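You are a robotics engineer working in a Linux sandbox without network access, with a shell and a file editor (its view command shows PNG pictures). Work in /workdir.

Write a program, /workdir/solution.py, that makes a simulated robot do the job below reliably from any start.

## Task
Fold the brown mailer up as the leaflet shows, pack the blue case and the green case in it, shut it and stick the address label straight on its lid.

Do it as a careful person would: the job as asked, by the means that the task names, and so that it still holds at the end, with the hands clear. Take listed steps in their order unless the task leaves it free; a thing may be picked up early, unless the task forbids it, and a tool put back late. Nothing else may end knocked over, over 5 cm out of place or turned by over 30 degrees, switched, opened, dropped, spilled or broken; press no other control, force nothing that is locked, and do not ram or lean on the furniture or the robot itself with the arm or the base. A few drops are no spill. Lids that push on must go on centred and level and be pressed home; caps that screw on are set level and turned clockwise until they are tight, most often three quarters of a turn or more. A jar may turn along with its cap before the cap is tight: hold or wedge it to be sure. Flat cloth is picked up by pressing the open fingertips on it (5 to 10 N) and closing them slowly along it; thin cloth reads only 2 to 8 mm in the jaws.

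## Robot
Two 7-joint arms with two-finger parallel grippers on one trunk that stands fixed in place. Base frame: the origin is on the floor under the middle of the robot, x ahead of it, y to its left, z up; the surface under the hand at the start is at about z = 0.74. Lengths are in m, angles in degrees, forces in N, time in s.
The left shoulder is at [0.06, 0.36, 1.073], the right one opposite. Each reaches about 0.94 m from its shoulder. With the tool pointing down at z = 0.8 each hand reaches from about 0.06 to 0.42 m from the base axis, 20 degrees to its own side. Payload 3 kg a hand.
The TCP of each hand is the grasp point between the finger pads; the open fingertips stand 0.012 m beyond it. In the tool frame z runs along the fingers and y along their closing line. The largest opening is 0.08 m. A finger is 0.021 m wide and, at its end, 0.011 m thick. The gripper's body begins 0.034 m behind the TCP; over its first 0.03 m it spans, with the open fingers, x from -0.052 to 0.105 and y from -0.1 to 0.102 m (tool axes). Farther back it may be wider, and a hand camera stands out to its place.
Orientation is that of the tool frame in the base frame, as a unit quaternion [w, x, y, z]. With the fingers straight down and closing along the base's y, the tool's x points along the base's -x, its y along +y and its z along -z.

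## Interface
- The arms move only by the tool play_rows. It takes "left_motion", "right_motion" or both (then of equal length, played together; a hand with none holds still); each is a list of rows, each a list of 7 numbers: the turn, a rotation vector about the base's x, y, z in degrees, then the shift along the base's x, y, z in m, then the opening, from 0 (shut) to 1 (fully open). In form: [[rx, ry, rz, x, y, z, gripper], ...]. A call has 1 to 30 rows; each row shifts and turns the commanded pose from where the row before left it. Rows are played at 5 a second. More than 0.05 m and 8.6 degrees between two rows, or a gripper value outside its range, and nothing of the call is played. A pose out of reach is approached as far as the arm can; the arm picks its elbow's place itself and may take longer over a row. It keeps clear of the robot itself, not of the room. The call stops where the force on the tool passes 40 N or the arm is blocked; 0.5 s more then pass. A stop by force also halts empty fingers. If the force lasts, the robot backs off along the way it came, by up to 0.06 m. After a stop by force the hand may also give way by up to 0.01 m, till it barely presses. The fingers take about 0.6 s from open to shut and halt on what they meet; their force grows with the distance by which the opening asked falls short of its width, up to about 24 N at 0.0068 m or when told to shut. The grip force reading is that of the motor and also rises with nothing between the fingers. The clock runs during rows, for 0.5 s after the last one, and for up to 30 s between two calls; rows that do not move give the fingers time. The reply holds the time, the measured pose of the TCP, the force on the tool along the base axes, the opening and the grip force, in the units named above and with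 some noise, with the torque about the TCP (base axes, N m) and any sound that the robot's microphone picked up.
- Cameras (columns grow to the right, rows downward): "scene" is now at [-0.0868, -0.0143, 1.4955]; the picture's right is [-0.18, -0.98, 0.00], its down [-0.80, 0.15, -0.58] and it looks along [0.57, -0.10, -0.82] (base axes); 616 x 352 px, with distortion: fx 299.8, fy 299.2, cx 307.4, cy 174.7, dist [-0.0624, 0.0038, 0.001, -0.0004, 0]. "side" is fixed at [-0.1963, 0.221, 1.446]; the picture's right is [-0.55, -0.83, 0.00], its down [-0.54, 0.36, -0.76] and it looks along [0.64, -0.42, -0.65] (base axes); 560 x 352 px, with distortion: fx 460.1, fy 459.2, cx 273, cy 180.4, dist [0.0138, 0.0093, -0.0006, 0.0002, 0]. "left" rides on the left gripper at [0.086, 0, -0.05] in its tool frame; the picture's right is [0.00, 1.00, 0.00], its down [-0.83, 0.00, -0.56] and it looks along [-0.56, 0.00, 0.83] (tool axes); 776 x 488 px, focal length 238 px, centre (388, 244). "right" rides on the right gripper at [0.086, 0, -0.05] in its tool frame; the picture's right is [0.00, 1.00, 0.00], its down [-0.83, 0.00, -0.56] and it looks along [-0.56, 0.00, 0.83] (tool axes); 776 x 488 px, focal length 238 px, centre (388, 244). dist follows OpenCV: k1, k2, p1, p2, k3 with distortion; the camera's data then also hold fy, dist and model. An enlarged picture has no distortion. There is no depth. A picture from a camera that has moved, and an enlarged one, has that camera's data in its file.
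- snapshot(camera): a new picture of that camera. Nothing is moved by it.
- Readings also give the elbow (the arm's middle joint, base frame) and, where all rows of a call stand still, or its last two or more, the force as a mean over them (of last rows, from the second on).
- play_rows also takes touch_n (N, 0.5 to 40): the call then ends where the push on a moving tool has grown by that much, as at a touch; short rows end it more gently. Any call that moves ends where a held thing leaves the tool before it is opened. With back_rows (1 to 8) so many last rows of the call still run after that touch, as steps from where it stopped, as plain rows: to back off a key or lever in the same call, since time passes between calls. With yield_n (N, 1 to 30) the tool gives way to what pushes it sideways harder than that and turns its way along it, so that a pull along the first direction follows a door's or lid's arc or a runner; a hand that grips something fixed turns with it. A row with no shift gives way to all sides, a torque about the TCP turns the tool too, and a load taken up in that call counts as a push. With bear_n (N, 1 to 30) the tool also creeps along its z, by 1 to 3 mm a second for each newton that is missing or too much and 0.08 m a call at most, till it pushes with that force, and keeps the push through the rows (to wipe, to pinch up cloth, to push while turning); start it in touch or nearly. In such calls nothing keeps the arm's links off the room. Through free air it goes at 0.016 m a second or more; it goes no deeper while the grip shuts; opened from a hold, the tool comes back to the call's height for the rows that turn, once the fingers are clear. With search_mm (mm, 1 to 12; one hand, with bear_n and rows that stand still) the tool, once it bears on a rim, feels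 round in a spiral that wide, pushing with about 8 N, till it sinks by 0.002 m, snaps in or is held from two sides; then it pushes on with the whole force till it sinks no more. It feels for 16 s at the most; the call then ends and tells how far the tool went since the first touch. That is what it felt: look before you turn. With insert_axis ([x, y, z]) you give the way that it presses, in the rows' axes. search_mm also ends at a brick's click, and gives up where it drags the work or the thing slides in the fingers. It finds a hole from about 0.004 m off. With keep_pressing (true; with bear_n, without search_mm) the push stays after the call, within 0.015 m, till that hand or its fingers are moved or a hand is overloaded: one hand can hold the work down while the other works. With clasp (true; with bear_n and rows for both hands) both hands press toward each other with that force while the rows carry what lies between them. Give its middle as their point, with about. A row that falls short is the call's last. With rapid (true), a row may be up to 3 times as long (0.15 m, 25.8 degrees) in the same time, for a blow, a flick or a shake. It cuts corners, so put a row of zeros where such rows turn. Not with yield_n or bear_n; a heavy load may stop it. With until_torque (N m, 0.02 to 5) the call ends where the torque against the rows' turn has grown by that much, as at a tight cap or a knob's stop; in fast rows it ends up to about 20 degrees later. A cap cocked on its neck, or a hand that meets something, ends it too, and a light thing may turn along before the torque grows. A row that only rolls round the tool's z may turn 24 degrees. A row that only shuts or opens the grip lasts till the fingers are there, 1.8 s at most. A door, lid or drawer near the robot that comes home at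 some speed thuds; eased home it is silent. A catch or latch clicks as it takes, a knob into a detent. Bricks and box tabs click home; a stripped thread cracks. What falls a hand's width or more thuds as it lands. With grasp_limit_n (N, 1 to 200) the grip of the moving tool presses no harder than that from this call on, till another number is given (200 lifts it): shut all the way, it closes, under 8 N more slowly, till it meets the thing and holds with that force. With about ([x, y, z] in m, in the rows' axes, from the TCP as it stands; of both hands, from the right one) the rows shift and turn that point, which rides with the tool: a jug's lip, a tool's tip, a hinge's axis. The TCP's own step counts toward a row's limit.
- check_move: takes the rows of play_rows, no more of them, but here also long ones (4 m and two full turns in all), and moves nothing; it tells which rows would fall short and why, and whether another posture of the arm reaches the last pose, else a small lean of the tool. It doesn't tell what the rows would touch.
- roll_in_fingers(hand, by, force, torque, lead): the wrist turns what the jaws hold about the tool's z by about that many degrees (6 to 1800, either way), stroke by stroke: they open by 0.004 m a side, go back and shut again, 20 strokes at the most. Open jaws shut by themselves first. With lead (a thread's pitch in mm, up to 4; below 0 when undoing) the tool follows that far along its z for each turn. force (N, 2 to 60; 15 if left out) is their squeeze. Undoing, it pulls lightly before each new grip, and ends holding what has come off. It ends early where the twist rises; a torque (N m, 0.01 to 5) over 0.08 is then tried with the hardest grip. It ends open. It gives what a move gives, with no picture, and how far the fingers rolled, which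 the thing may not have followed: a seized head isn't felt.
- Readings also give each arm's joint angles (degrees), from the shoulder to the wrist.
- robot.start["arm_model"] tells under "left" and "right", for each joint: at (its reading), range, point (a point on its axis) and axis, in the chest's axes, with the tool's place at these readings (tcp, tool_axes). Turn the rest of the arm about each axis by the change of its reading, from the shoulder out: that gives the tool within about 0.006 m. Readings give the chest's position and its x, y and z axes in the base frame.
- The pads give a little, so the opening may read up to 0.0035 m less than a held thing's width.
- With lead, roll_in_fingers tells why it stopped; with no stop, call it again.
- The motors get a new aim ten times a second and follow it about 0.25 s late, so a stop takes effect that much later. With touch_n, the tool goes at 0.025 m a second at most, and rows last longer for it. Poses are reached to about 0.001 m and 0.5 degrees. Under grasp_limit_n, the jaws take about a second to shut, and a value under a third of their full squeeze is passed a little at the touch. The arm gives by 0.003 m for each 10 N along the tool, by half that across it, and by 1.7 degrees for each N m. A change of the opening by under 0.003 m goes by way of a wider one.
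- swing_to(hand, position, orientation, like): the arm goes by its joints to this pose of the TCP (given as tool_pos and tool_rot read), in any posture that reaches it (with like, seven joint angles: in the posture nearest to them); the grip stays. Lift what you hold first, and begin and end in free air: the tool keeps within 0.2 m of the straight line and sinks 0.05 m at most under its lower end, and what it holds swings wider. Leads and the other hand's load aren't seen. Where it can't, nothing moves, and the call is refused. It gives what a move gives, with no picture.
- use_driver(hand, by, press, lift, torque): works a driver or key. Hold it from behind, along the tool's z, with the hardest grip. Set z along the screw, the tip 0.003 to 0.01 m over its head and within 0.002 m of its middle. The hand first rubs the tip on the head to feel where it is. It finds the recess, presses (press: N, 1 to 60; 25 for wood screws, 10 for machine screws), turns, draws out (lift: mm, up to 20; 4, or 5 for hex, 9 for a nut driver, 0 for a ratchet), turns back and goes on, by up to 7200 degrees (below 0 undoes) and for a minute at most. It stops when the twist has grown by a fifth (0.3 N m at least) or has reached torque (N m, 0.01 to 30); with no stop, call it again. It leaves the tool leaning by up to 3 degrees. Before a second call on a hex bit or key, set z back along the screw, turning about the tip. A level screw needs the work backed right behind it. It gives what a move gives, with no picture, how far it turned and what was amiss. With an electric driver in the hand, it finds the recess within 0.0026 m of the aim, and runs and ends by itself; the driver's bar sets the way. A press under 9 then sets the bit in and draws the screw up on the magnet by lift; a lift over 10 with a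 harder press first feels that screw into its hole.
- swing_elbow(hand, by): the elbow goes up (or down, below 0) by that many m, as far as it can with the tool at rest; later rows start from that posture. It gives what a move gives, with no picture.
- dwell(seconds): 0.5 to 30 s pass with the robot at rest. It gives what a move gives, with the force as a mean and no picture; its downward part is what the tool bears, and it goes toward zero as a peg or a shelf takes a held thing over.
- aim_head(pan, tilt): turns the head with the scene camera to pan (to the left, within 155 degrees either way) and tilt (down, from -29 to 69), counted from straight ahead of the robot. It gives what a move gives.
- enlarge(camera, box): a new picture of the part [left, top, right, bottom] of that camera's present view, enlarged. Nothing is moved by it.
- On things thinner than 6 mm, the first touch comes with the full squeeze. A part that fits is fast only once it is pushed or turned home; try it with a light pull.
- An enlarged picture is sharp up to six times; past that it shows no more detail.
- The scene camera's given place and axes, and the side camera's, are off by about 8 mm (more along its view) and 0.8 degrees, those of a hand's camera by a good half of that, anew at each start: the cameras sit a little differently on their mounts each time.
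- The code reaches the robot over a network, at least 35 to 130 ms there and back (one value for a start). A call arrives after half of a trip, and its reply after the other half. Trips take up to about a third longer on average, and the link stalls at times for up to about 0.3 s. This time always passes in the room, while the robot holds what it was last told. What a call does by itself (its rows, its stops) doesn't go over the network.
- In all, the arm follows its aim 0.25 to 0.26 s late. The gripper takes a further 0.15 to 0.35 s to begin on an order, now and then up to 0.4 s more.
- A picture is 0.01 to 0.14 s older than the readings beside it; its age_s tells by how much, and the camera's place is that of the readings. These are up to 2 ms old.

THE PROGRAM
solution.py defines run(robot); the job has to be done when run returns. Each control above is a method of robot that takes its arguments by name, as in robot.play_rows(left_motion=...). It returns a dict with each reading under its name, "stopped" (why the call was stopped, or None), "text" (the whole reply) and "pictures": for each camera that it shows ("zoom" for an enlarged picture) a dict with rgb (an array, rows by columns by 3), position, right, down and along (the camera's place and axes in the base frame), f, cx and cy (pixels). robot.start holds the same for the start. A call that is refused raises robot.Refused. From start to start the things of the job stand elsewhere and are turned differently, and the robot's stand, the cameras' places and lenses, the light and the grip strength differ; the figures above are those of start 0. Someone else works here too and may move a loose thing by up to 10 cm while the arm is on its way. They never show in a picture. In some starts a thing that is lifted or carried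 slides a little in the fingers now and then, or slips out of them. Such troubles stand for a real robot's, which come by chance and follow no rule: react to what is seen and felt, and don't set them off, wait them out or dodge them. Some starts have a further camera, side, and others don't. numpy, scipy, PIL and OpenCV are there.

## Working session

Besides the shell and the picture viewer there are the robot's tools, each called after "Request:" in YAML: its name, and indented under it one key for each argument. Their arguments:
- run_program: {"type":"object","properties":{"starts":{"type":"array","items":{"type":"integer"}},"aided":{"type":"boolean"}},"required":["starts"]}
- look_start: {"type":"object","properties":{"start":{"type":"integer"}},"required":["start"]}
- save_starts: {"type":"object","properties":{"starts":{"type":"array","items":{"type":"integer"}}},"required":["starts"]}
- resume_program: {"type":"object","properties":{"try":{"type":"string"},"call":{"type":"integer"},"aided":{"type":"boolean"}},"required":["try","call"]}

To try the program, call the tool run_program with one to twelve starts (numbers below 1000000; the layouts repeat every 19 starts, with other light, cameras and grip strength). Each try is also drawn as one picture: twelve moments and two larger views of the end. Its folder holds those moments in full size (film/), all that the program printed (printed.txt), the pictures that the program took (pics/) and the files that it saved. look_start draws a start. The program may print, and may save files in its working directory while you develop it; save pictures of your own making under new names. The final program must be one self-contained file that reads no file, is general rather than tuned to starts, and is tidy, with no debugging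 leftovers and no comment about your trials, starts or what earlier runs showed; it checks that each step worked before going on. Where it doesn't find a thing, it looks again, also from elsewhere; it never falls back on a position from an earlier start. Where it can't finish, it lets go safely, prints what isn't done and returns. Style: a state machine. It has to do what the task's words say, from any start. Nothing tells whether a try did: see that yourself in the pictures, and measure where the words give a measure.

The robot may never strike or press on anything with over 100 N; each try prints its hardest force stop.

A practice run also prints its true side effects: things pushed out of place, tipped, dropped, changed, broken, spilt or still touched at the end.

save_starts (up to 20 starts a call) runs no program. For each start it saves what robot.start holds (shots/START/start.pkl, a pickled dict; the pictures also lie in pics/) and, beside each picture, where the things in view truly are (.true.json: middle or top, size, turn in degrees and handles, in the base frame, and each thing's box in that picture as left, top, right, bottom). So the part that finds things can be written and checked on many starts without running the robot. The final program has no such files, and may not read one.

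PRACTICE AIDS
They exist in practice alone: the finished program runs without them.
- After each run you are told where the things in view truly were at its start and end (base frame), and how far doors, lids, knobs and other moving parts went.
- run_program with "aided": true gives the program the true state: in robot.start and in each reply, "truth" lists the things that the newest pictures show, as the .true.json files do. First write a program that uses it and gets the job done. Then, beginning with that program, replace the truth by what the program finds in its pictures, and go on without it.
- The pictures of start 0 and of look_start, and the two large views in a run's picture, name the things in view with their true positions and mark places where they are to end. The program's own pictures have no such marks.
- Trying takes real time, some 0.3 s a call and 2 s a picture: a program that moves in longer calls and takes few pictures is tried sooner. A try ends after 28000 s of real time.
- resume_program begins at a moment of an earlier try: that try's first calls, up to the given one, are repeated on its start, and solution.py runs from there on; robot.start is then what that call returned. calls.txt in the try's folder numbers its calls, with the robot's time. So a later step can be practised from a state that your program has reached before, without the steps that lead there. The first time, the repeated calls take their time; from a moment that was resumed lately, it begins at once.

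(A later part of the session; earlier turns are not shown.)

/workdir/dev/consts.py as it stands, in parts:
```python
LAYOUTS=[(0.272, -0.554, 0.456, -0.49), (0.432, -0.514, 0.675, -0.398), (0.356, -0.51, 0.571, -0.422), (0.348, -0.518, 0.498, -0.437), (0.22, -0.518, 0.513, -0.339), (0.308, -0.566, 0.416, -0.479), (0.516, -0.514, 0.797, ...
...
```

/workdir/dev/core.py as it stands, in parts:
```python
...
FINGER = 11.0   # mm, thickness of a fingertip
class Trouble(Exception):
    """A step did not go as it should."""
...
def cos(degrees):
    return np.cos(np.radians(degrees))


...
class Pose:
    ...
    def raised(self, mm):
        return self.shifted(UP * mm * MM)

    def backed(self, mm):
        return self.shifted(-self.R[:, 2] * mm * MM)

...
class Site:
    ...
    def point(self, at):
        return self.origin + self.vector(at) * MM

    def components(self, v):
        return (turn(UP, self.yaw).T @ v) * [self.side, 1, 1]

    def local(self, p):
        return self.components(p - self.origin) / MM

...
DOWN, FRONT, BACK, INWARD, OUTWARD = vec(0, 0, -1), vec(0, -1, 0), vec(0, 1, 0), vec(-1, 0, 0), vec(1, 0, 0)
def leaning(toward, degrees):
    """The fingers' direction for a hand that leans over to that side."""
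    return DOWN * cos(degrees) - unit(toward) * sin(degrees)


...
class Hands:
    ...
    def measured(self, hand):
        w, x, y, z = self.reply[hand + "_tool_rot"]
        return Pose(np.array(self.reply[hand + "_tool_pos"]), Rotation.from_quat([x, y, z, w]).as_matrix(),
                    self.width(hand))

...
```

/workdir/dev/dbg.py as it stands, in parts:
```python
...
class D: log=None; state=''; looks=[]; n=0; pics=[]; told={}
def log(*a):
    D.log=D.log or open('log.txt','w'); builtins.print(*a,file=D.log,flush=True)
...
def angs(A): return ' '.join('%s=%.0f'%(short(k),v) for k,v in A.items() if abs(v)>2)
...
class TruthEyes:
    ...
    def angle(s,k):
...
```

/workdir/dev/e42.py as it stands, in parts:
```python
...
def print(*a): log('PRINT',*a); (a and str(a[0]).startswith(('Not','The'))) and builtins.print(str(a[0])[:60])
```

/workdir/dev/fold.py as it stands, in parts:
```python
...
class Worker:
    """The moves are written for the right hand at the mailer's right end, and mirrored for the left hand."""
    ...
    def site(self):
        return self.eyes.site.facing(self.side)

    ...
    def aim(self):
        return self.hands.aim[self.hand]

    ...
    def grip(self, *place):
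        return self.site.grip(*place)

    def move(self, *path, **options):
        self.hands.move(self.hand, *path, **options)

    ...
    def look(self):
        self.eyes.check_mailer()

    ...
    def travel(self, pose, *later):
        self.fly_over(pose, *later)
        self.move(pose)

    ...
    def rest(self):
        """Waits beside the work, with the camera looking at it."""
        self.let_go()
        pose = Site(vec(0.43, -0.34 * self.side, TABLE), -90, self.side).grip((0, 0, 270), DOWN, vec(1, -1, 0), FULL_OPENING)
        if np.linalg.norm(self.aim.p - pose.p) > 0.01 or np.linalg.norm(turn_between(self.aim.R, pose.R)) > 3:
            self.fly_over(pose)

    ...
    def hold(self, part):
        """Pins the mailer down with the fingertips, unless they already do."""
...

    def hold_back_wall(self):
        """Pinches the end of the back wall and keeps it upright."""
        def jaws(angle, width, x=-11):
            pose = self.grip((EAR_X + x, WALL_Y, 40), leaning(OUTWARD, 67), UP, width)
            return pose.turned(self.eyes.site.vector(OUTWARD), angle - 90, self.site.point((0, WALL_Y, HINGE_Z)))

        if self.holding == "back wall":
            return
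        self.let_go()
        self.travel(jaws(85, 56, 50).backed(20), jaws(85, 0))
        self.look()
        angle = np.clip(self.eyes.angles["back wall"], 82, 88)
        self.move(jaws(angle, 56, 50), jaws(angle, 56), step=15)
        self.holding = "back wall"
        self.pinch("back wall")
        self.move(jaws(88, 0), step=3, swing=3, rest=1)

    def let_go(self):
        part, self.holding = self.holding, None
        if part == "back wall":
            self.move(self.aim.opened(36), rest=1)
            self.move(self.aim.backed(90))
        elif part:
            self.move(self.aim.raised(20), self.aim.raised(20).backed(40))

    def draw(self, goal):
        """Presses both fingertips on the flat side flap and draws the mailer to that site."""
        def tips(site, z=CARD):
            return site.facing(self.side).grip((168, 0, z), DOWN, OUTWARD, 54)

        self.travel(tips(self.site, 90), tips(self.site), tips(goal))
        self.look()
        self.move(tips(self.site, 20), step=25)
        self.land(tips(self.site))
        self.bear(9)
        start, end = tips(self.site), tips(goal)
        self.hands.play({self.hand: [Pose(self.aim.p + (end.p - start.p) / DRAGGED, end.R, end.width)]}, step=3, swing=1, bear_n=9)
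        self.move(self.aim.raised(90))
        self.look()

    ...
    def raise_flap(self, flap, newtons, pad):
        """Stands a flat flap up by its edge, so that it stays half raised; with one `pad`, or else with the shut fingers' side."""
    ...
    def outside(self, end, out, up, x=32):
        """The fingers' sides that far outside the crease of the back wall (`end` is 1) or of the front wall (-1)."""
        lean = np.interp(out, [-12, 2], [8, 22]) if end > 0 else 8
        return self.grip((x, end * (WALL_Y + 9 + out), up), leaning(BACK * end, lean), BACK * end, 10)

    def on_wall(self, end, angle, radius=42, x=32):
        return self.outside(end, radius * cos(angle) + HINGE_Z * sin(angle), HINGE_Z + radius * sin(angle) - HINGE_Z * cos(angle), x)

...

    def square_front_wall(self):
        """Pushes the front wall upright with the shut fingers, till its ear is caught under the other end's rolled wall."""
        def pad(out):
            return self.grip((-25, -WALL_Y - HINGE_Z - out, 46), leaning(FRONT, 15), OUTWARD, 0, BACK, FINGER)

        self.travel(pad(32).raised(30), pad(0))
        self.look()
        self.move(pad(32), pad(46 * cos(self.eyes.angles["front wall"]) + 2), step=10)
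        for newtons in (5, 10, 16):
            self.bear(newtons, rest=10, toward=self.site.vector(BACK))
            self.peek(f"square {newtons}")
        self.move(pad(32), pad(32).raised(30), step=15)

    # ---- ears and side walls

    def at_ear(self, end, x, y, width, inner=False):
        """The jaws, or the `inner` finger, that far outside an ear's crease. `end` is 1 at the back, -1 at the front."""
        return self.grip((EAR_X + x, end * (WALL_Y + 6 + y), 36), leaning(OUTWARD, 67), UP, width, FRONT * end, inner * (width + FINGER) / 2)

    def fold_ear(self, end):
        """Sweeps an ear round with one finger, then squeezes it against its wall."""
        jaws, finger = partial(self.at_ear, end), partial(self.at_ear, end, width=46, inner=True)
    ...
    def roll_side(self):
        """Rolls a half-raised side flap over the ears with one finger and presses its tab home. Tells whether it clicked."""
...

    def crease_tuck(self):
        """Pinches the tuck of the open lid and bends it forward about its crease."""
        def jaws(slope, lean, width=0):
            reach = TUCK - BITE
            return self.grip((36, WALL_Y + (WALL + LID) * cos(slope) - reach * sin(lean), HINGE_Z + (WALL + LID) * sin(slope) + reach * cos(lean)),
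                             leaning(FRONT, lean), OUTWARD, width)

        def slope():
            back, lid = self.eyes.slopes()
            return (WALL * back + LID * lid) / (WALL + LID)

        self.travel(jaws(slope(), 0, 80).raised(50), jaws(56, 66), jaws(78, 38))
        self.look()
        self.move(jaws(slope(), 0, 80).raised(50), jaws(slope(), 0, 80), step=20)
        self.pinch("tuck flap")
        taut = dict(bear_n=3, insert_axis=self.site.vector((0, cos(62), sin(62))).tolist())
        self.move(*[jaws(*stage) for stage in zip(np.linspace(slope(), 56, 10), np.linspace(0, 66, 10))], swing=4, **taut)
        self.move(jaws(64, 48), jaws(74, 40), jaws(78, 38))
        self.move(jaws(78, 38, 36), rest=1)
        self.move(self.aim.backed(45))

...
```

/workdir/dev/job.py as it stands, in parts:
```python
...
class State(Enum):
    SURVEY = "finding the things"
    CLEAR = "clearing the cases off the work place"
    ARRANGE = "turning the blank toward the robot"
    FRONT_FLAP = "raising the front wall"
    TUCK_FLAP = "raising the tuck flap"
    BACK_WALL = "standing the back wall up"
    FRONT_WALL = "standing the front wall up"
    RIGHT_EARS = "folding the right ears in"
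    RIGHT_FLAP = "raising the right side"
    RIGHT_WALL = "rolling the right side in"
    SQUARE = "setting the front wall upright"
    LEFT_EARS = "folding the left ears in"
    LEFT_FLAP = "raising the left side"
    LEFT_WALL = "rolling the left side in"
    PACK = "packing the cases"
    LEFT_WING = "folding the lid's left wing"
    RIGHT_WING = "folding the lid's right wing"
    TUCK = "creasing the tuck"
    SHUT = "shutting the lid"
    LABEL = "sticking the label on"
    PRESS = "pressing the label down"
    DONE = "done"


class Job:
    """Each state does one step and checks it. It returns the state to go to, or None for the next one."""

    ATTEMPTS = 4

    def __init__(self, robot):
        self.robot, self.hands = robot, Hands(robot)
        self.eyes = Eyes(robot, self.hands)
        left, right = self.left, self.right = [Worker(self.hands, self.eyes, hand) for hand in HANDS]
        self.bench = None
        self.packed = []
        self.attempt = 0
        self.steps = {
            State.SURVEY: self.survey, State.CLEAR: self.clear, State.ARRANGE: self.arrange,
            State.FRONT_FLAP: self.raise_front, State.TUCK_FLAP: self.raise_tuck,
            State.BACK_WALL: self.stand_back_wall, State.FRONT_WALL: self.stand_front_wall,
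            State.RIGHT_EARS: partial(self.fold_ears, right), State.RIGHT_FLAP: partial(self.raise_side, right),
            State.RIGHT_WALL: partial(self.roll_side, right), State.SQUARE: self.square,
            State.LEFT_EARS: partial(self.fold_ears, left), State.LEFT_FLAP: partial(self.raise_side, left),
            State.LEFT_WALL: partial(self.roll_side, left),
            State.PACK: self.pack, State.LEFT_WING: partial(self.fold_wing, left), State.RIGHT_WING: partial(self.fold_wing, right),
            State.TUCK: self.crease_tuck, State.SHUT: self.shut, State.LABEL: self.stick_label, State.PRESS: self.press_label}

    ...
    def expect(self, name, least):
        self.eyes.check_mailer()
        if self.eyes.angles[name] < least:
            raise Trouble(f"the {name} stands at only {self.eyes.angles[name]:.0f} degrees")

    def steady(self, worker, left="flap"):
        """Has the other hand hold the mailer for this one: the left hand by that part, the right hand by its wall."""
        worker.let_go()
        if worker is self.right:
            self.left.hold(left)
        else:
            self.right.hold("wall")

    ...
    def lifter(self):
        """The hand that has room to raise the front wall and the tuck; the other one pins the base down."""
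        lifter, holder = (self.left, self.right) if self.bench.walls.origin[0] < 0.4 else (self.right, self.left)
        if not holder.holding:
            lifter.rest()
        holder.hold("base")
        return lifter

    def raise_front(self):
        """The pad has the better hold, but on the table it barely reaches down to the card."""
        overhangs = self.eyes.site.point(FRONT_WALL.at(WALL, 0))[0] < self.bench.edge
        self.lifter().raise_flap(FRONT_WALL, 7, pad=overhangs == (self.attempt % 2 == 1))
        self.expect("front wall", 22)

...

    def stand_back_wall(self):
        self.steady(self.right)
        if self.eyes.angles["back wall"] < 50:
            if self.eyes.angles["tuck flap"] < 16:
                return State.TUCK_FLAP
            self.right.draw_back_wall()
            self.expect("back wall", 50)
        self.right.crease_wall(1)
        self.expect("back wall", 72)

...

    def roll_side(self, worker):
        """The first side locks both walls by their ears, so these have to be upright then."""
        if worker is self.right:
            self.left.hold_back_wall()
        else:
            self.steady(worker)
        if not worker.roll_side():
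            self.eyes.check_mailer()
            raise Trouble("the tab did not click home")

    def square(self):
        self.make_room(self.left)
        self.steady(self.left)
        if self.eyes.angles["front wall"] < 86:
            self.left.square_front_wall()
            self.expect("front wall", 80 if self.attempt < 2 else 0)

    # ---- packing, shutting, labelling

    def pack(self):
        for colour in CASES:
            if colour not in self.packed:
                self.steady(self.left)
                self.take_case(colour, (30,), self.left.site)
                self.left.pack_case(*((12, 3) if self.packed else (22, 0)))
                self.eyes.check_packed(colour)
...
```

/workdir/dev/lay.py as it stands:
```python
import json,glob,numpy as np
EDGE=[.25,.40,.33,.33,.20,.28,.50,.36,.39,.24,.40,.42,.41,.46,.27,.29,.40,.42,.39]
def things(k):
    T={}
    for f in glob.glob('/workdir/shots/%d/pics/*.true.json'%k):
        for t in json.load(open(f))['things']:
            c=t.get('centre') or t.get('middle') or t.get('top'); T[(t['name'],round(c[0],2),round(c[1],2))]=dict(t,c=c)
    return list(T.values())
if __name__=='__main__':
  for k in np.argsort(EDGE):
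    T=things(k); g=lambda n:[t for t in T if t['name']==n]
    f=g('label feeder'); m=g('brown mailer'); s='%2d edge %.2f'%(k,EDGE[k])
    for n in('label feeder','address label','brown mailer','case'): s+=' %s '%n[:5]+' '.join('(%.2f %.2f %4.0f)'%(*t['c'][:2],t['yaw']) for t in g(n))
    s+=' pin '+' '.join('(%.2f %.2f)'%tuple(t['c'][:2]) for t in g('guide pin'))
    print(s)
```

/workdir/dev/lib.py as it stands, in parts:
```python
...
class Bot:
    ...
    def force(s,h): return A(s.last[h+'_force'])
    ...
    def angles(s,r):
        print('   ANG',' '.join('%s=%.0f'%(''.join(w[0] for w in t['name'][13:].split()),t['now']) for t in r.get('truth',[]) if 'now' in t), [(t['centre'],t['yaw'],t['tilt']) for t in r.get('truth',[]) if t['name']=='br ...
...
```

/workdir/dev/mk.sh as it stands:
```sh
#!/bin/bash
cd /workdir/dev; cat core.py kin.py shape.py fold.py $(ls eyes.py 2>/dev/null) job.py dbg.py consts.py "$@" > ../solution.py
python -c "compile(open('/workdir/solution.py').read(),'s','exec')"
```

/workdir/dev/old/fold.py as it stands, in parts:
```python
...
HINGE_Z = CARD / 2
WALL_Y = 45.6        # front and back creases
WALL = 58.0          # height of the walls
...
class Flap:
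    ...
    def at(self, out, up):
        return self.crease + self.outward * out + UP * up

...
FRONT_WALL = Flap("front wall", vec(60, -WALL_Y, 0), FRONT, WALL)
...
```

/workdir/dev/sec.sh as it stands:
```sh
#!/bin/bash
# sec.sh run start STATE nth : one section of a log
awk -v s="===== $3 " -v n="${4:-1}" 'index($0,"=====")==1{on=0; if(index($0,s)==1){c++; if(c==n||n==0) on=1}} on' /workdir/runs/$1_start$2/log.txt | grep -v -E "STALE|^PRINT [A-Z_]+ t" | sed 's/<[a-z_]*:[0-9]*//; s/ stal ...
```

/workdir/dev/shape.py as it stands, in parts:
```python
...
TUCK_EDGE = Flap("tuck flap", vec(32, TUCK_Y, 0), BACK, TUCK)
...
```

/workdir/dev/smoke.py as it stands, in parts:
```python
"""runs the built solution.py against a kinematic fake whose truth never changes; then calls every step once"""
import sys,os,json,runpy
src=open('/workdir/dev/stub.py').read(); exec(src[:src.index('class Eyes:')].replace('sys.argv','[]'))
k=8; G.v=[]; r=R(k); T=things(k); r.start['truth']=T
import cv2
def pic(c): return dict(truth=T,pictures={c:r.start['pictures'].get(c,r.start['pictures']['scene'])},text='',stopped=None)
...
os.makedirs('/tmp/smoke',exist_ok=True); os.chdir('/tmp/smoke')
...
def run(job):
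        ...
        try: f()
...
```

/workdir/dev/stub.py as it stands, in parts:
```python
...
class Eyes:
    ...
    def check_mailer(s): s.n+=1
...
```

```bash
cd /workdir/dev; python - <<'E'
from lay import *
exec(open('consts.py').read().split('\n')[0])
for k in np.argsort([l[0] for l in LAYOUTS]):
    T=things(k); print(k,LAYOUTS[k][:2],[(np.round(t['c'],3).tolist(),t['yaw'],t.get('size'),t.get('tilt')) for t in T if t['name']=='leaflet'])
E
grep -h -E "stopped in" ../runs/064_start{4,9}/log.txt | grep -v PRINT | sed 's/q\[[^]]*\]//g; s/; the commanded.*//; s/left joints.*stops so far//; s/right joints.*stops so far//' | cut -c1-230; grep -m1 "pinch_tuck:604" ../runs/064_start13/log.txt | cut -c200-700; grep -n "case blue\|case green" ../runs/064_start13/log.txt | tail -14; cat kin.py
```

```text
4 (0.22, -0.518) [([0.777, -0.147, 0.873], -93.0, [0.42, 0.193, 0.265], 0)]
9 (0.264, -0.606) []
14 (0.264, -0.574) [([0.781, -0.055, 0.873], -76.0, [0.42, 0.193, 0.265], 0)]
0 (0.272, -0.554) []
5 (0.308, -0.566) []
15 (0.336, -0.602) []
3 (0.348, -0.518) []
2 (0.356, -0.51) []
7 (0.376, -0.57) []
18 (0.404, -0.534) []
12 (0.412, -0.498) [([0.928, 0.002, 0.873], -78.0, [0.42, 0.193, 0.265], 0)]
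8 (0.412, -0.586) []
10 (0.42, -0.514) []
16 (0.428, -0.522) []
1 (0.432, -0.514) []
17 (0.44, -0.522) []
11 (0.452, -0.51) []
13 (0.48, -0.566) []
6 (0.516, -0.514) []
70 t65 drag:943<arrange:1124 L p[-398  -72  282] F[1 0 0] w80.1  R p[25 36 14] F[0 0 0] w13.9  : 1, the hardest at 40 N stopped in row 4 (right hand): the force on the tool passed its limit at 40 N (the readings are from after the
82 t75 drag:943<arrange:1124 L p[-394  -74  282] F[-1  0  0] w80.1  R p[ 5 31 15] F[ 0  1 -1] w0.0  : 2, the hardest at 40 N stopped in row 13 (right hand): the force on the tool passed its limit at 40 N (the readings are from aft
95 t91 drag:943<arrange:1124 L p[-379  -70  282] F[0 0 0] w80.1  R p[-51  16  15] F[ 3 -1  6] w0.1  : 3, the hardest at 40 N stopped in row 6 (right hand): the force on the tool passed its limit at 40 N (the readings are from afte
140 t139 bear:437<land:487 L p[ -60 -118   13] F[0 0 1] w0.2  R p[77 50 18] F[1 0 3] w76.1  : 4, the hardest at 40 N stopped in row 5 (left hand): the force on the tool passed its limit at 40 N (the readings are from after the sto
70 t67 drag:943<arrange:1124 L p[225 587 281] F[0 0 0] w80.0  R p[-1 25 15] F[ 0 -1  0] w11.1  : 1, the hardest at 40 N stopped in row 11 (right hand): the force on the tool passed its limit at 40 N (the readings are from after th
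130 t165 drag:943<arrange:1128 L p[-14 140  14] F[0 0 2] w0.0  R p[  7 -71  14] F[0 0 0] w0.0  : 2, the hardest at 40 N stopped in row 14 (right hand): the force on the tool passed its limit at 40 N (the readings are from after th
 a turn about the tool's z of: [220.0, -160.0] stopped in row 7 (right hand): the held thing left the tool; the commanded pose is now the measured one
487:   case blue [676. 189. 740.] 90.0 1
490:   case blue [676. 189. 740.] 90.0 1
492:   case blue [676. 189. 740.] 90.0 1
494:   case blue [676. 189. 740.] 90.0 1
505:   case blue [588. 228. 740.] 90.0 1
506:   case blue [588. 228. 740.] 90.0 1
509:   case blue [588. 228. 740.] 90.0 1
511:   case blue [588. 228. 740.] 90.0 1
513:   case blue [588. 228. 740.] 90.0 1
528:   case green [755. 190. 740.] -90.0 1
529:   case green [755. 190. 740.] -90.0 1
532:   case green [755. 190. 740.] -90.0 1
534:   case green [755. 190. 740.] -90.0 1
536:   case green [755. 190. 740.] -90.0 1


class Arm:
    """Kinematics of one arm, used to choose postures with the elbow up, off the joints' limits and off the wall."""

    EASY = np.radians([0, 0, 15, 110, 0, 70, -45])
    WEIGHTS = vec(0.15, 0.1, 0.3, 0, 0.2, 0.1, 0.1)
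    MARGINS = np.radians([25, 25, 25, 15, 25, 25, 25])
    WALL_MARGIN = 0.06

    def __init__(self, hand, model, reply):
        self.wall = -np.inf
        chest, axes = np.array(reply["chest position"]), np.array(reply["chest axes"]).T
        self.at = np.radians(model["at"])
        self.low, self.high = np.radians(model["range"]).T
        self.points = chest + np.array(model["point"]) @ axes.T
        self.axes = np.array([unit(axes @ axis) for axis in model["axis"]])
        self.tcp = chest + axes @ model["tcp"]
        self.tool = Rotation.from_matrix(axes @ np.array(model["tool_axes"]).T).as_matrix()
        self.cover(1 if hand == "right" else -1)

    def cover(self, side):
        """Covers the arm with balls; each is moved by the joints before its link."""
        points, axes = self.points, self.axes
        wrist = points[5] - axes[5] * ((points[5] - points[4]) @ axes[5])
        forearm = axes[4] * np.sign(axes[4] @ (wrist - points[3]))
        bulge = axes[5] * side

        def tool(*at):
            return self.tcp + self.tool @ at

        rods = [(2, points[1], points[2], 0.06), (3, points[3] - 0.06 * axes[3], points[3] + 0.06 * axes[3], 0.06),
                (4, wrist - 0.33 * forearm, wrist - 0.2 * forearm, 0.06), (5, wrist - 0.2 * forearm + 0.07 * bulge, wrist + 0.085 * bulge, 0.045),
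                (5, wrist + 0.06 * bulge, wrist, 0.052), (6, wrist, tool(0, 0, -0.21), 0.052), (7, tool(0, 0, -0.25), tool(0, 0, -0.13), 0.045),
                (7, tool(0, -0.078, -0.07), tool(0, 0.078, -0.07), 0.035), (7, tool(-0.038, 0, -0.065), tool(0.095, 0, -0.067), 0.02)]
        self.links = np.repeat([link for link, *_ in rods], 7)
        self.centres = np.vstack([np.linspace(a, b, 7) for _, a, b, _ in rods])
        self.radii = np.repeat([radius for *_, radius in rods], 7)

    def chain(self, q):
        """The tool's pose, the balls' centres, and the joints' points and axes at these angles."""
        turns, shifts = [np.eye(3)], [np.zeros(3)]
        for point, step in zip(self.points, Rotation.from_rotvec(self.axes * (q - self.at)[:, None]).as_matrix()):
            shifts.append(shifts[-1] + turns[-1] @ (point - step @ point))
            turns.append(turns[-1] @ step)
        turns, shifts = np.array(turns), np.array(shifts)
        return (Pose(turns[7] @ self.tcp + shifts[7], turns[7] @ self.tool, 0),
                np.einsum("nij,nj->ni", turns[self.links], self.centres) + shifts[self.links],
                np.einsum("nij,nj->ni", turns[:7], self.points) + shifts[:7], np.einsum("nij,nj->ni", turns[:7], self.axes))

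    def balls(self, q):
        return self.chain(q)[1]

    def discomfort(self, q, balls):
        """How far a posture is from the easy one, and how near to the joints' limits and to the wall."""
        return (self.WEIGHTS * (q - self.EASY), 3 * np.maximum(0, self.MARGINS - np.minimum(q - self.low, self.high - q)),
                15 * np.maximum(0, self.wall + self.WALL_MARGIN + self.radii - balls[:, 1]) * (self.links < 7))

    def strain(self, q):
        return np.sum(np.concatenate(self.discomfort(q, self.balls(q))) ** 2)

    def solve(self, pose, seed):
        """A comfortable posture near `seed` that reaches the pose, or None."""
        moved = np.arange(7) < self.links[:, None]

        def residuals(q):
            tool, balls, _, _ = self.chain(q)
            return np.concatenate([(tool.p - pose.p) * 300, np.radians(turn_between(pose.R, tool.R)) * 60, [q[2] - seed[2]], *self.discomfort(q, balls)])

        def slopes(q):
            tool, balls, points, axes = self.chain(q)
            _, crowded, walled = self.discomfort(q, balls)
            sideways = np.cross(axes, balls[:, None] - points)[..., 1] * moved * (walled > 0)[:, None]
            return np.vstack([np.cross(axes, tool.p - points).T * 300, axes.T * 60, np.eye(7)[2], np.diag(self.WEIGHTS),
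                              3 * np.diag((crowded > 0) * np.sign(2 * q - self.low - self.high)), -15 * sideways])

        fit = least_squares(residuals, np.clip(seed, self.low + 0.07, self.high - 0.07), slopes,
                            bounds=(self.low + 0.06, self.high - 0.06), max_nfev=40, ftol=1e-3)
        return fit.x if np.linalg.norm(fit.fun[:6]) < 0.5 else None

    def follow(self, q, path):
        """The postures on the way from pose to pose with the least motion, or None if the arm can't follow."""
        way = [q]
        for pose in path:
            for _ in range(60):
                tool, _, points, axes = self.chain(way[-1])
                error = np.r_[pose.p - tool.p, np.radians(turn_between(tool.R, pose.R)) / 4]
                size = np.linalg.norm(error)
                if size < 2 * MM:
                    break
                slopes = np.vstack([np.cross(axes, tool.p - points).T, axes.T / 4])
                way.append(np.clip(way[-1] + np.linalg.pinv(slopes) @ error * min(1, 0.025 / size), self.low + 0.05, self.high - 0.05))
            else:
                return None
        return way

    def postures(self, path):
        """The postures in which to begin a path, each after the worst strain on the way, the best first."""
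        found = []
        for key in {1, len(path) // 2, len(path) - 1} if len(path) > 1 else {0}:
            for elbow, twist, roll in ((0, 0, -140), (-10, 0, -45), (30, 0, -45), (0, 0, 60), (10, 110, -45), (10, -70, -140)):
                q = self.solve(path[key], np.radians([20, 20, elbow, 110, twist, 55, roll]))
                before = q is not None and self.follow(q, path[:key][::-1])
                after = before and self.follow(q, path[key + 1:])
                if after:
                    found.append((max(self.strain(passed) for passed in before + after), before[-1]))
        return sorted(found, key=lambda posture: posture[0])

    def effort(self, path):
        return min((strain for strain, _ in self.postures(path)), default=np.inf)

    def wall_gap(self, q):
        return ((self.balls(q)[:, 1] - self.radii).min() - self.wall) / MM

    def gap(self, q, other, other_q):
        """The least distance to the other arm, in mm."""
        return (np.linalg.norm(self.balls(q)[:, None] - other.balls(other_q), axis=2) - self.radii[:, None] - other.radii).min() / MM
```

```bash
cd /workdir/dev; cp fold.py old/fold_v4.py; cp job.py old/job_v4.py; python - <<'E'
import re
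s=open('fold.py').read()
a=s.index('    def hold_back_wall(self):'); b=s.index('    def draw(self, goal):')
s=s[:a]+'''    def let_go(self):
        part, self.holding = self.holding, None
        if part:
            self.move(self.aim.raised(20), self.aim.raised(20).backed(40))

'''+s[b:]
a=s.index('    def square_front_wall(self):'); b=s.index('    # ---- ears and side walls')
s=s[:a]+'''    def nudge_back_wall(self):
        """Pushes the back wall a little past upright; it then stays as upright as its crease allows."""
        away = self.outside(1, 90, 45)
        self.travel(away, self.on_wall(1, 100, 47), away)
        self.look()
        self.move(self.outside(1, 40, 38), self.outside(1, 14, 42), self.on_wall(1, 90, 47), self.on_wall(1, 102, 49), step=10, rest=1)
        self.move(self.on_wall(1, 80, 50), self.outside(1, 30, 50), away, step=20)

    def square_front_wall(self):
        """Pushes the front wall upright with the shut fingers."""
        def pad(out):
            return self.grip((10, -WALL_Y - HINGE_Z - out, 42), leaning(FRONT, 15), OUTWARD, 0, BACK, FINGER)

        self.travel(pad(32).raised(30), pad(0))
        self.look()
        self.move(pad(32), pad(42 * cos(self.eyes.angles["front wall"]) + 2), step=10)
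        self.move(pad(-3), step=2, rest=2)
        self.move(pad(32), pad(32).raised(30), step=15)

'''+s[b:]
open('fold.py','w').write(s)

s=open('job.py').read()
s=s.replace('''    SQUARE = "setting the front wall upright"
    LEFT_EARS''','''    LEFT_EARS''').replace('''    TUCK = "creasing the tuck"
''','''    SQUARE = "setting the front wall upright"
    TUCK = "creasing the tuck"
''')
s=s.replace('partial(self.roll_side, right), State.SQUARE: self.square,','partial(self.roll_side, right),').replace('State.TUCK: self.crease_tuck,','State.SQUARE: self.square, State.TUCK: self.crease_tuck,')
s=s.replace('ATTEMPTS = 4','ATTEMPTS = 6')
a=s.index('    def raise_front(self):'); b=s.index('    def stand_back_wall')
s=s[:a]+'''    def by_attempt(self, *choices):
        return choices[(self.attempt - 1) % len(choices)]

    def raise_front(self):
        """Where the flap's edge lies on the table, the pad barely reaches down to it and has to press harder."""
        overhangs = self.eyes.site.point(FRONT_WALL.at(WALL, 0))[0] < self.bench.edge
        self.lifter().raise_flap(FRONT_WALL, *self.by_attempt((7 if overhangs else 10, True), (13, True), (5, True), (12, False), (8, True), (16, True)))
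        self.expect("front wall", 22)

    def raise_tuck(self):
        self.lifter().raise_flap(TUCK_EDGE, *self.by_attempt((5, True), (6.5, True), (7, False)))
        self.expect("tuck flap", 16)

'''+s[b:]
s=s.replace('''        worker.let_go()
        if worker is self.right:
            self.left.hold(left)
        else:
            self.right.hold("wall")''','''        holder, part = (self.left, left) if worker is self.right else (self.right, "wall")
        worker.let_go()
        if holder.holding == "base":
            worker.rest()
        holder.hold(part)''')
a=s.index('    def roll_side(self, worker):'); b=s.index('    # ---- packing, shutting')
s=s[:a]+'''    def roll_side(self, worker):
        """The first side catches both walls by their ears, so these have to be nearly upright then."""
        self.steady(worker)
        if worker is self.right and self.attempt == 1 and self.eyes.angles["back wall"] < 79:
            worker.nudge_back_wall()
        if not worker.roll_side():
            self.eyes.check_mailer()
            raise Trouble("the tab did not click home")

'''+s[b:]
s=s.replace('''    def crease_tuck(self):
        self.steady''','''    def square(self):
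        """Only an upright front wall holds the tuck."""
        if self.eyes.angles["front wall"] < 82:
            self.steady(self.right, "corner")
            self.right.square_front_wall()
            self.expect("front wall", 80 if self.attempt < 3 else 0)

    def crease_tuck(self):
        self.steady''')
open('job.py','w').write(s)
E
cat > e42.py <<'E'
def wpeek(w,tag):
    E=w.eyes; E.fresh=set(); h=w.hand
    if tag in('shut','freed','home'): return
    K=['front wall','back wall']+(['lid'] if D.state=='SHUT' else [])
    for k in K: E.angle(k)
    log('  PEEK',tag,w.site.local(w.hands.measured(h).p),'F',w.site.components(w.hands.force(h)),angs({k:E.A[k] for k in E.fresh}))
Worker.peek=wpeek
_exp=Job.expect
def exp(s,name,least):
    try: _exp(s,name,least)
    finally:
        if D.state.startswith(('RIGHT_E','FRONT_W','LEFT_E','SQ','SHUT')): log('  walls',s.eyes.angle('front wall'),s.eyes.angle('back wall'))
Job.expect=exp
def print(*a): log('PRINT',*a); (a and str(a[0]).startswith(('Not','The'))) and builtins.print(str(a[0])[:60])
E
./mk.sh e42.py; python smoke.py 2>&1 | tail -3; grep -n "hold_back\|SQUARE\|square" stub.py; (time timeout 550 python stub.py "[2,4,6]") 2>&1 | tail -30 | cut -c1-200
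```

```text
  trouble the front wall stands at only 0 degrees
  trouble the tuck flap stands at only 0 degrees
  trouble the lid stands at only 0 degrees
2 t780 looks 62 ok  TUCK_FLA r raise_flap gap 3; LABEL r lay_label bigswing 131
4 t763 looks 60 ok  FRONT_FL l raise_flap q4 168; TUCK_FLA l raise_flap gap -2; BACK_WAL r let_go gap 2; FRONT_WA l draw q4 166; LABEL r lay_label bigswing 288
6 t328 looks 29 NOWAY RIGHT_WALL    NOWAY right [array([ 0.705, -0.03 ,  0.992]), array([ 0.705, -0.03 ,  0.796]), array([ 0.607, -0.03 ,  0.8  ]), array([ 0.705, -0.03 ,  0.796]), array([ 0.705, -0.0

real	0m50.111s
user	1m27.448s
sys	0m0.359s
```

```bash
cd /workdir/dev; cat stub.py
```

```text
"""kinematic dry run of the whole job: python stub.py layouts"""
import pickle,sys,io,contextlib,multiprocessing as mp,traceback
from lay import things
for f in('core.py','kin.py','shape.py','fold.py','job.py','consts.py'): exec(compile(open('/workdir/dev/'+f).read(),f,'exec'))
def caller():
    fr=sys._getframe(2); out=[]
    while fr: out.append(fr.f_code.co_name); fr=fr.f_back
    return out
class R:
    class Refused(Exception): pass
    def __init__(s,k):
        s.start=st=dict(pickle.load(open(f'/workdir/shots/{k}/start.pkl','rb'))); st['arm_model']=MODEL; s.s=dict(st,text='',stopped=None); s.A={h:Arm(h,MODEL[h],st) for h in HANDS}; s.notes={}; s.t=0
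        s.q={h:np.radians(st[h+'_joint angles']) for h in HANDS}; s.P={h:s.A[h].chain(s.q[h])[0] for h in HANDS}; s.w={h:.08 for h in HANDS}; s.wall=LAYOUTS[k][1]-.015; s.A['right'].wall=s.wall; s.out()
    def out(s):
        for h in HANDS:
            q=Rotation.from_matrix(s.P[h].R).as_quat(); s.s.update({h+'_tool_pos':s.P[h].p,h+'_tool_rot':[q[3],*q[:3]],h+'_gripper_width':s.w[h],h+'_joint angles':np.degrees(s.q[h]),h+'_force':[0,0,24*(getattr(s,'keep',0)==h)]})
        return dict(s.s)
    def note(s,what,v,h):
        c=caller(); n=[x for x in c if x in vars(Worker) and x not in('move','bear','land','carry','travel','approach','fly_over') or x=='drag']; k=(G.state[:8],h[0],n[0] if n else '',what)
        if V and k not in s.notes and what!='q4':
            fr=sys._getframe(1); ls=[]
            while fr: ls+=['%s:%d'%(fr.f_code.co_name,fr.f_lineno)]*(fr.f_code.co_filename=='fold.py' and fr.f_code.co_name!='move'); fr=fr.f_back
            G.v.append('     ! %s %s %s q%s p%s'%(k,round(v),ls[:3],np.degrees(s.q[h]).round().astype(int),(s.P[h].p*1000).round().astype(int)))
        s.notes[k]=min(s.notes.get(k,999),v)
    def check(s,h):
        o=HANDS[h=='left']; g=s.A[h].gap(s.q[h],s.A[o],s.q[o]); w=s.A[h].wall_gap(s.q[h]); q4=np.degrees(s.q[h][3])
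        if g<12: s.note('gap',g,h)
        if w<3: s.note('wall',w,h)
        if q4>166: s.note('q4',-q4,h)
    def play_rows(s,**k):
        c=caller(); s.s['text']='click' if 'latch_side' in c else ''
        for h in HANDS:
            rows=k.get(h+'_motion',[]); assert len(rows)<=30
            if rows: s.t+=(.2*len(rows)+.6)/(1+('left_motion' in k and 'right_motion' in k))
            if rows and getattr(s,'keep',0)==h: s.keep=0
            if rows and k.get('keep_pressing'): s.keep=h
            for r in rows:
                assert np.linalg.norm(r[:3])<=8.6 and np.linalg.norm(r[3:6])<=0.05 and 0<=r[6]<=1,r
                s.P[h]=Pose(s.P[h].p+r[3:6],Rotation.from_rotvec(r[:3],degrees=True).as_matrix()@s.P[h].R,0); s.w[h]=max(r[6]*.08,.051 if {'take_case','carry'}&set(c) else .002)
                q=s.A[h].follow(s.q[h],[s.P[h]])
                if q is None: s.note('REACH',0,h)
                else: s.q[h]=q[-1]
                s.check(h)
        return s.out()
    def swing_to(s,hand,position,orientation,like):
        s.t+=3; a=s.q[hand]
        if G.state.startswith(V): G.v.append('   %s %s swing %s'%(G.state,hand,np.degrees(np.radians(like)).round().astype(int)))
        for q in np.linspace(a,np.radians(like),10): s.q[hand]=q; s.check(hand)
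        if abs(a-s.q[hand])[:6].max()>np.radians(130): s.note('bigswing',-np.degrees(abs(a-s.q[hand]).max()),hand)
        s.P[hand]=Pose(vec(*position),Rotation.from_quat([*orientation[1:],orientation[0]]).as_matrix(),0); return s.out()
class G: state=''
V=tuple(sys.argv[2].split(',')) if len(sys.argv)>2 else ()
class Eyes:
    def __init__(s,r,h):
        T=things(G.k); g=lambda n:[Site(vec(*t['c'][:2],TABLE),t['yaw']) for t in T if t['name']==n]
        s.site=g('brown mailer')[0]; s.cases=dict(zip(CASES,g('case'))); s.label=g('address label')[0]; G.E=s; s.n=0
        s.angles=type('A',(),{'__getitem__':lambda _,k:(95 if 'expect' in caller() or 'raise_side' in caller() else 80 if k in('front wall',) else 30 if k=='tuck flap' else 0)})()
    def check_mailer(s): s.n+=1
    def slopes(s): return 84,92
    def survey(s): return *LAYOUTS[G.k][:2],s.label
    def find_case(s,c): G.c=c; return s.cases[c]
    def check_packed(s,c): pass
    def find_label(s): return s.label
    def find_stuck_label(s): return Site(s.site.point((19,0,0)),s.site.yaw)
_drag=drag
def drag(hands,eyes,places,shift,by):
    _drag(hands,eyes,places,shift,by); m=eyes.site.point(MIDDLE)+shift*.73; yaw=eyes.site.yaw+by*.73; eyes.site=Site(m-Site(m*0,yaw).point(MIDDLE),yaw)
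_draw=Worker.draw
def draw(s,goal): _draw(s,goal); G.E.site=Site(goal.origin+vec(*DXY,0),goal.yaw+DYAW)
Worker.draw=draw
import os; DYAW=float(os.environ.get('DYAW',0)); DXY=eval(os.environ.get('DXY','0,0'))
_park=Worker.park_case
def park(s,place,o): _park(s,place,o); G.E.cases[G.c]=place
Worker.park_case=park
_sw=Hands.swing
def sw(s,hand,*path):
    try: return _sw(s,hand,*path)
    except Trouble:
        a=s.arms[hand]; o=HANDS[hand=='left']; P=a.postures(list(path)); G.v.append('   NOWAY %s %s now %s'%(hand,[p.p.round(3) for p in path],np.degrees(s.joints(hand)).round())+''.join('\n      %.1f %s gap %.0f wall %.0f'%(c,np.degrees(q).round(),a.gap(q,s.arms[o],s.joints(o)),a.wall_gap(q)) for c,q in P[:3])); raise KeyboardInterrupt
Hands.swing=sw
def one(k):
    G.k=k; G.v=[]; r=R(k); o=io.StringIO()
    with contextlib.redirect_stdout(o):
        try:
            job=Job(r)
            def told(st,f):
                def g(): G.state=st.name; return f()
                return g
            job.steps={k:told(k,f) for k,f in job.steps.items()}; job.run()
        except KeyboardInterrupt: print('NOWAY',G.state,G.v[-1])
        except Exception: traceback.print_exc(file=o)
    if V: return '\n'.join([str(k)]+G.v)
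    return '%d t%.0f looks %d %s  %s'%(k,r.t,G.E.n,o.getvalue().strip()[:600].replace('The mailer is folded, packed, shut and labelled.','ok'),'; '.join('%s %.0f'%(' '.join(a),abs(v) if a[3] in('q4','bigswing') else v) for a,v in r.notes.items()))
with mp.Pool(2) as p:
    for s in p.imap(one,eval(sys.argv[1])): print(s,flush=True)
```

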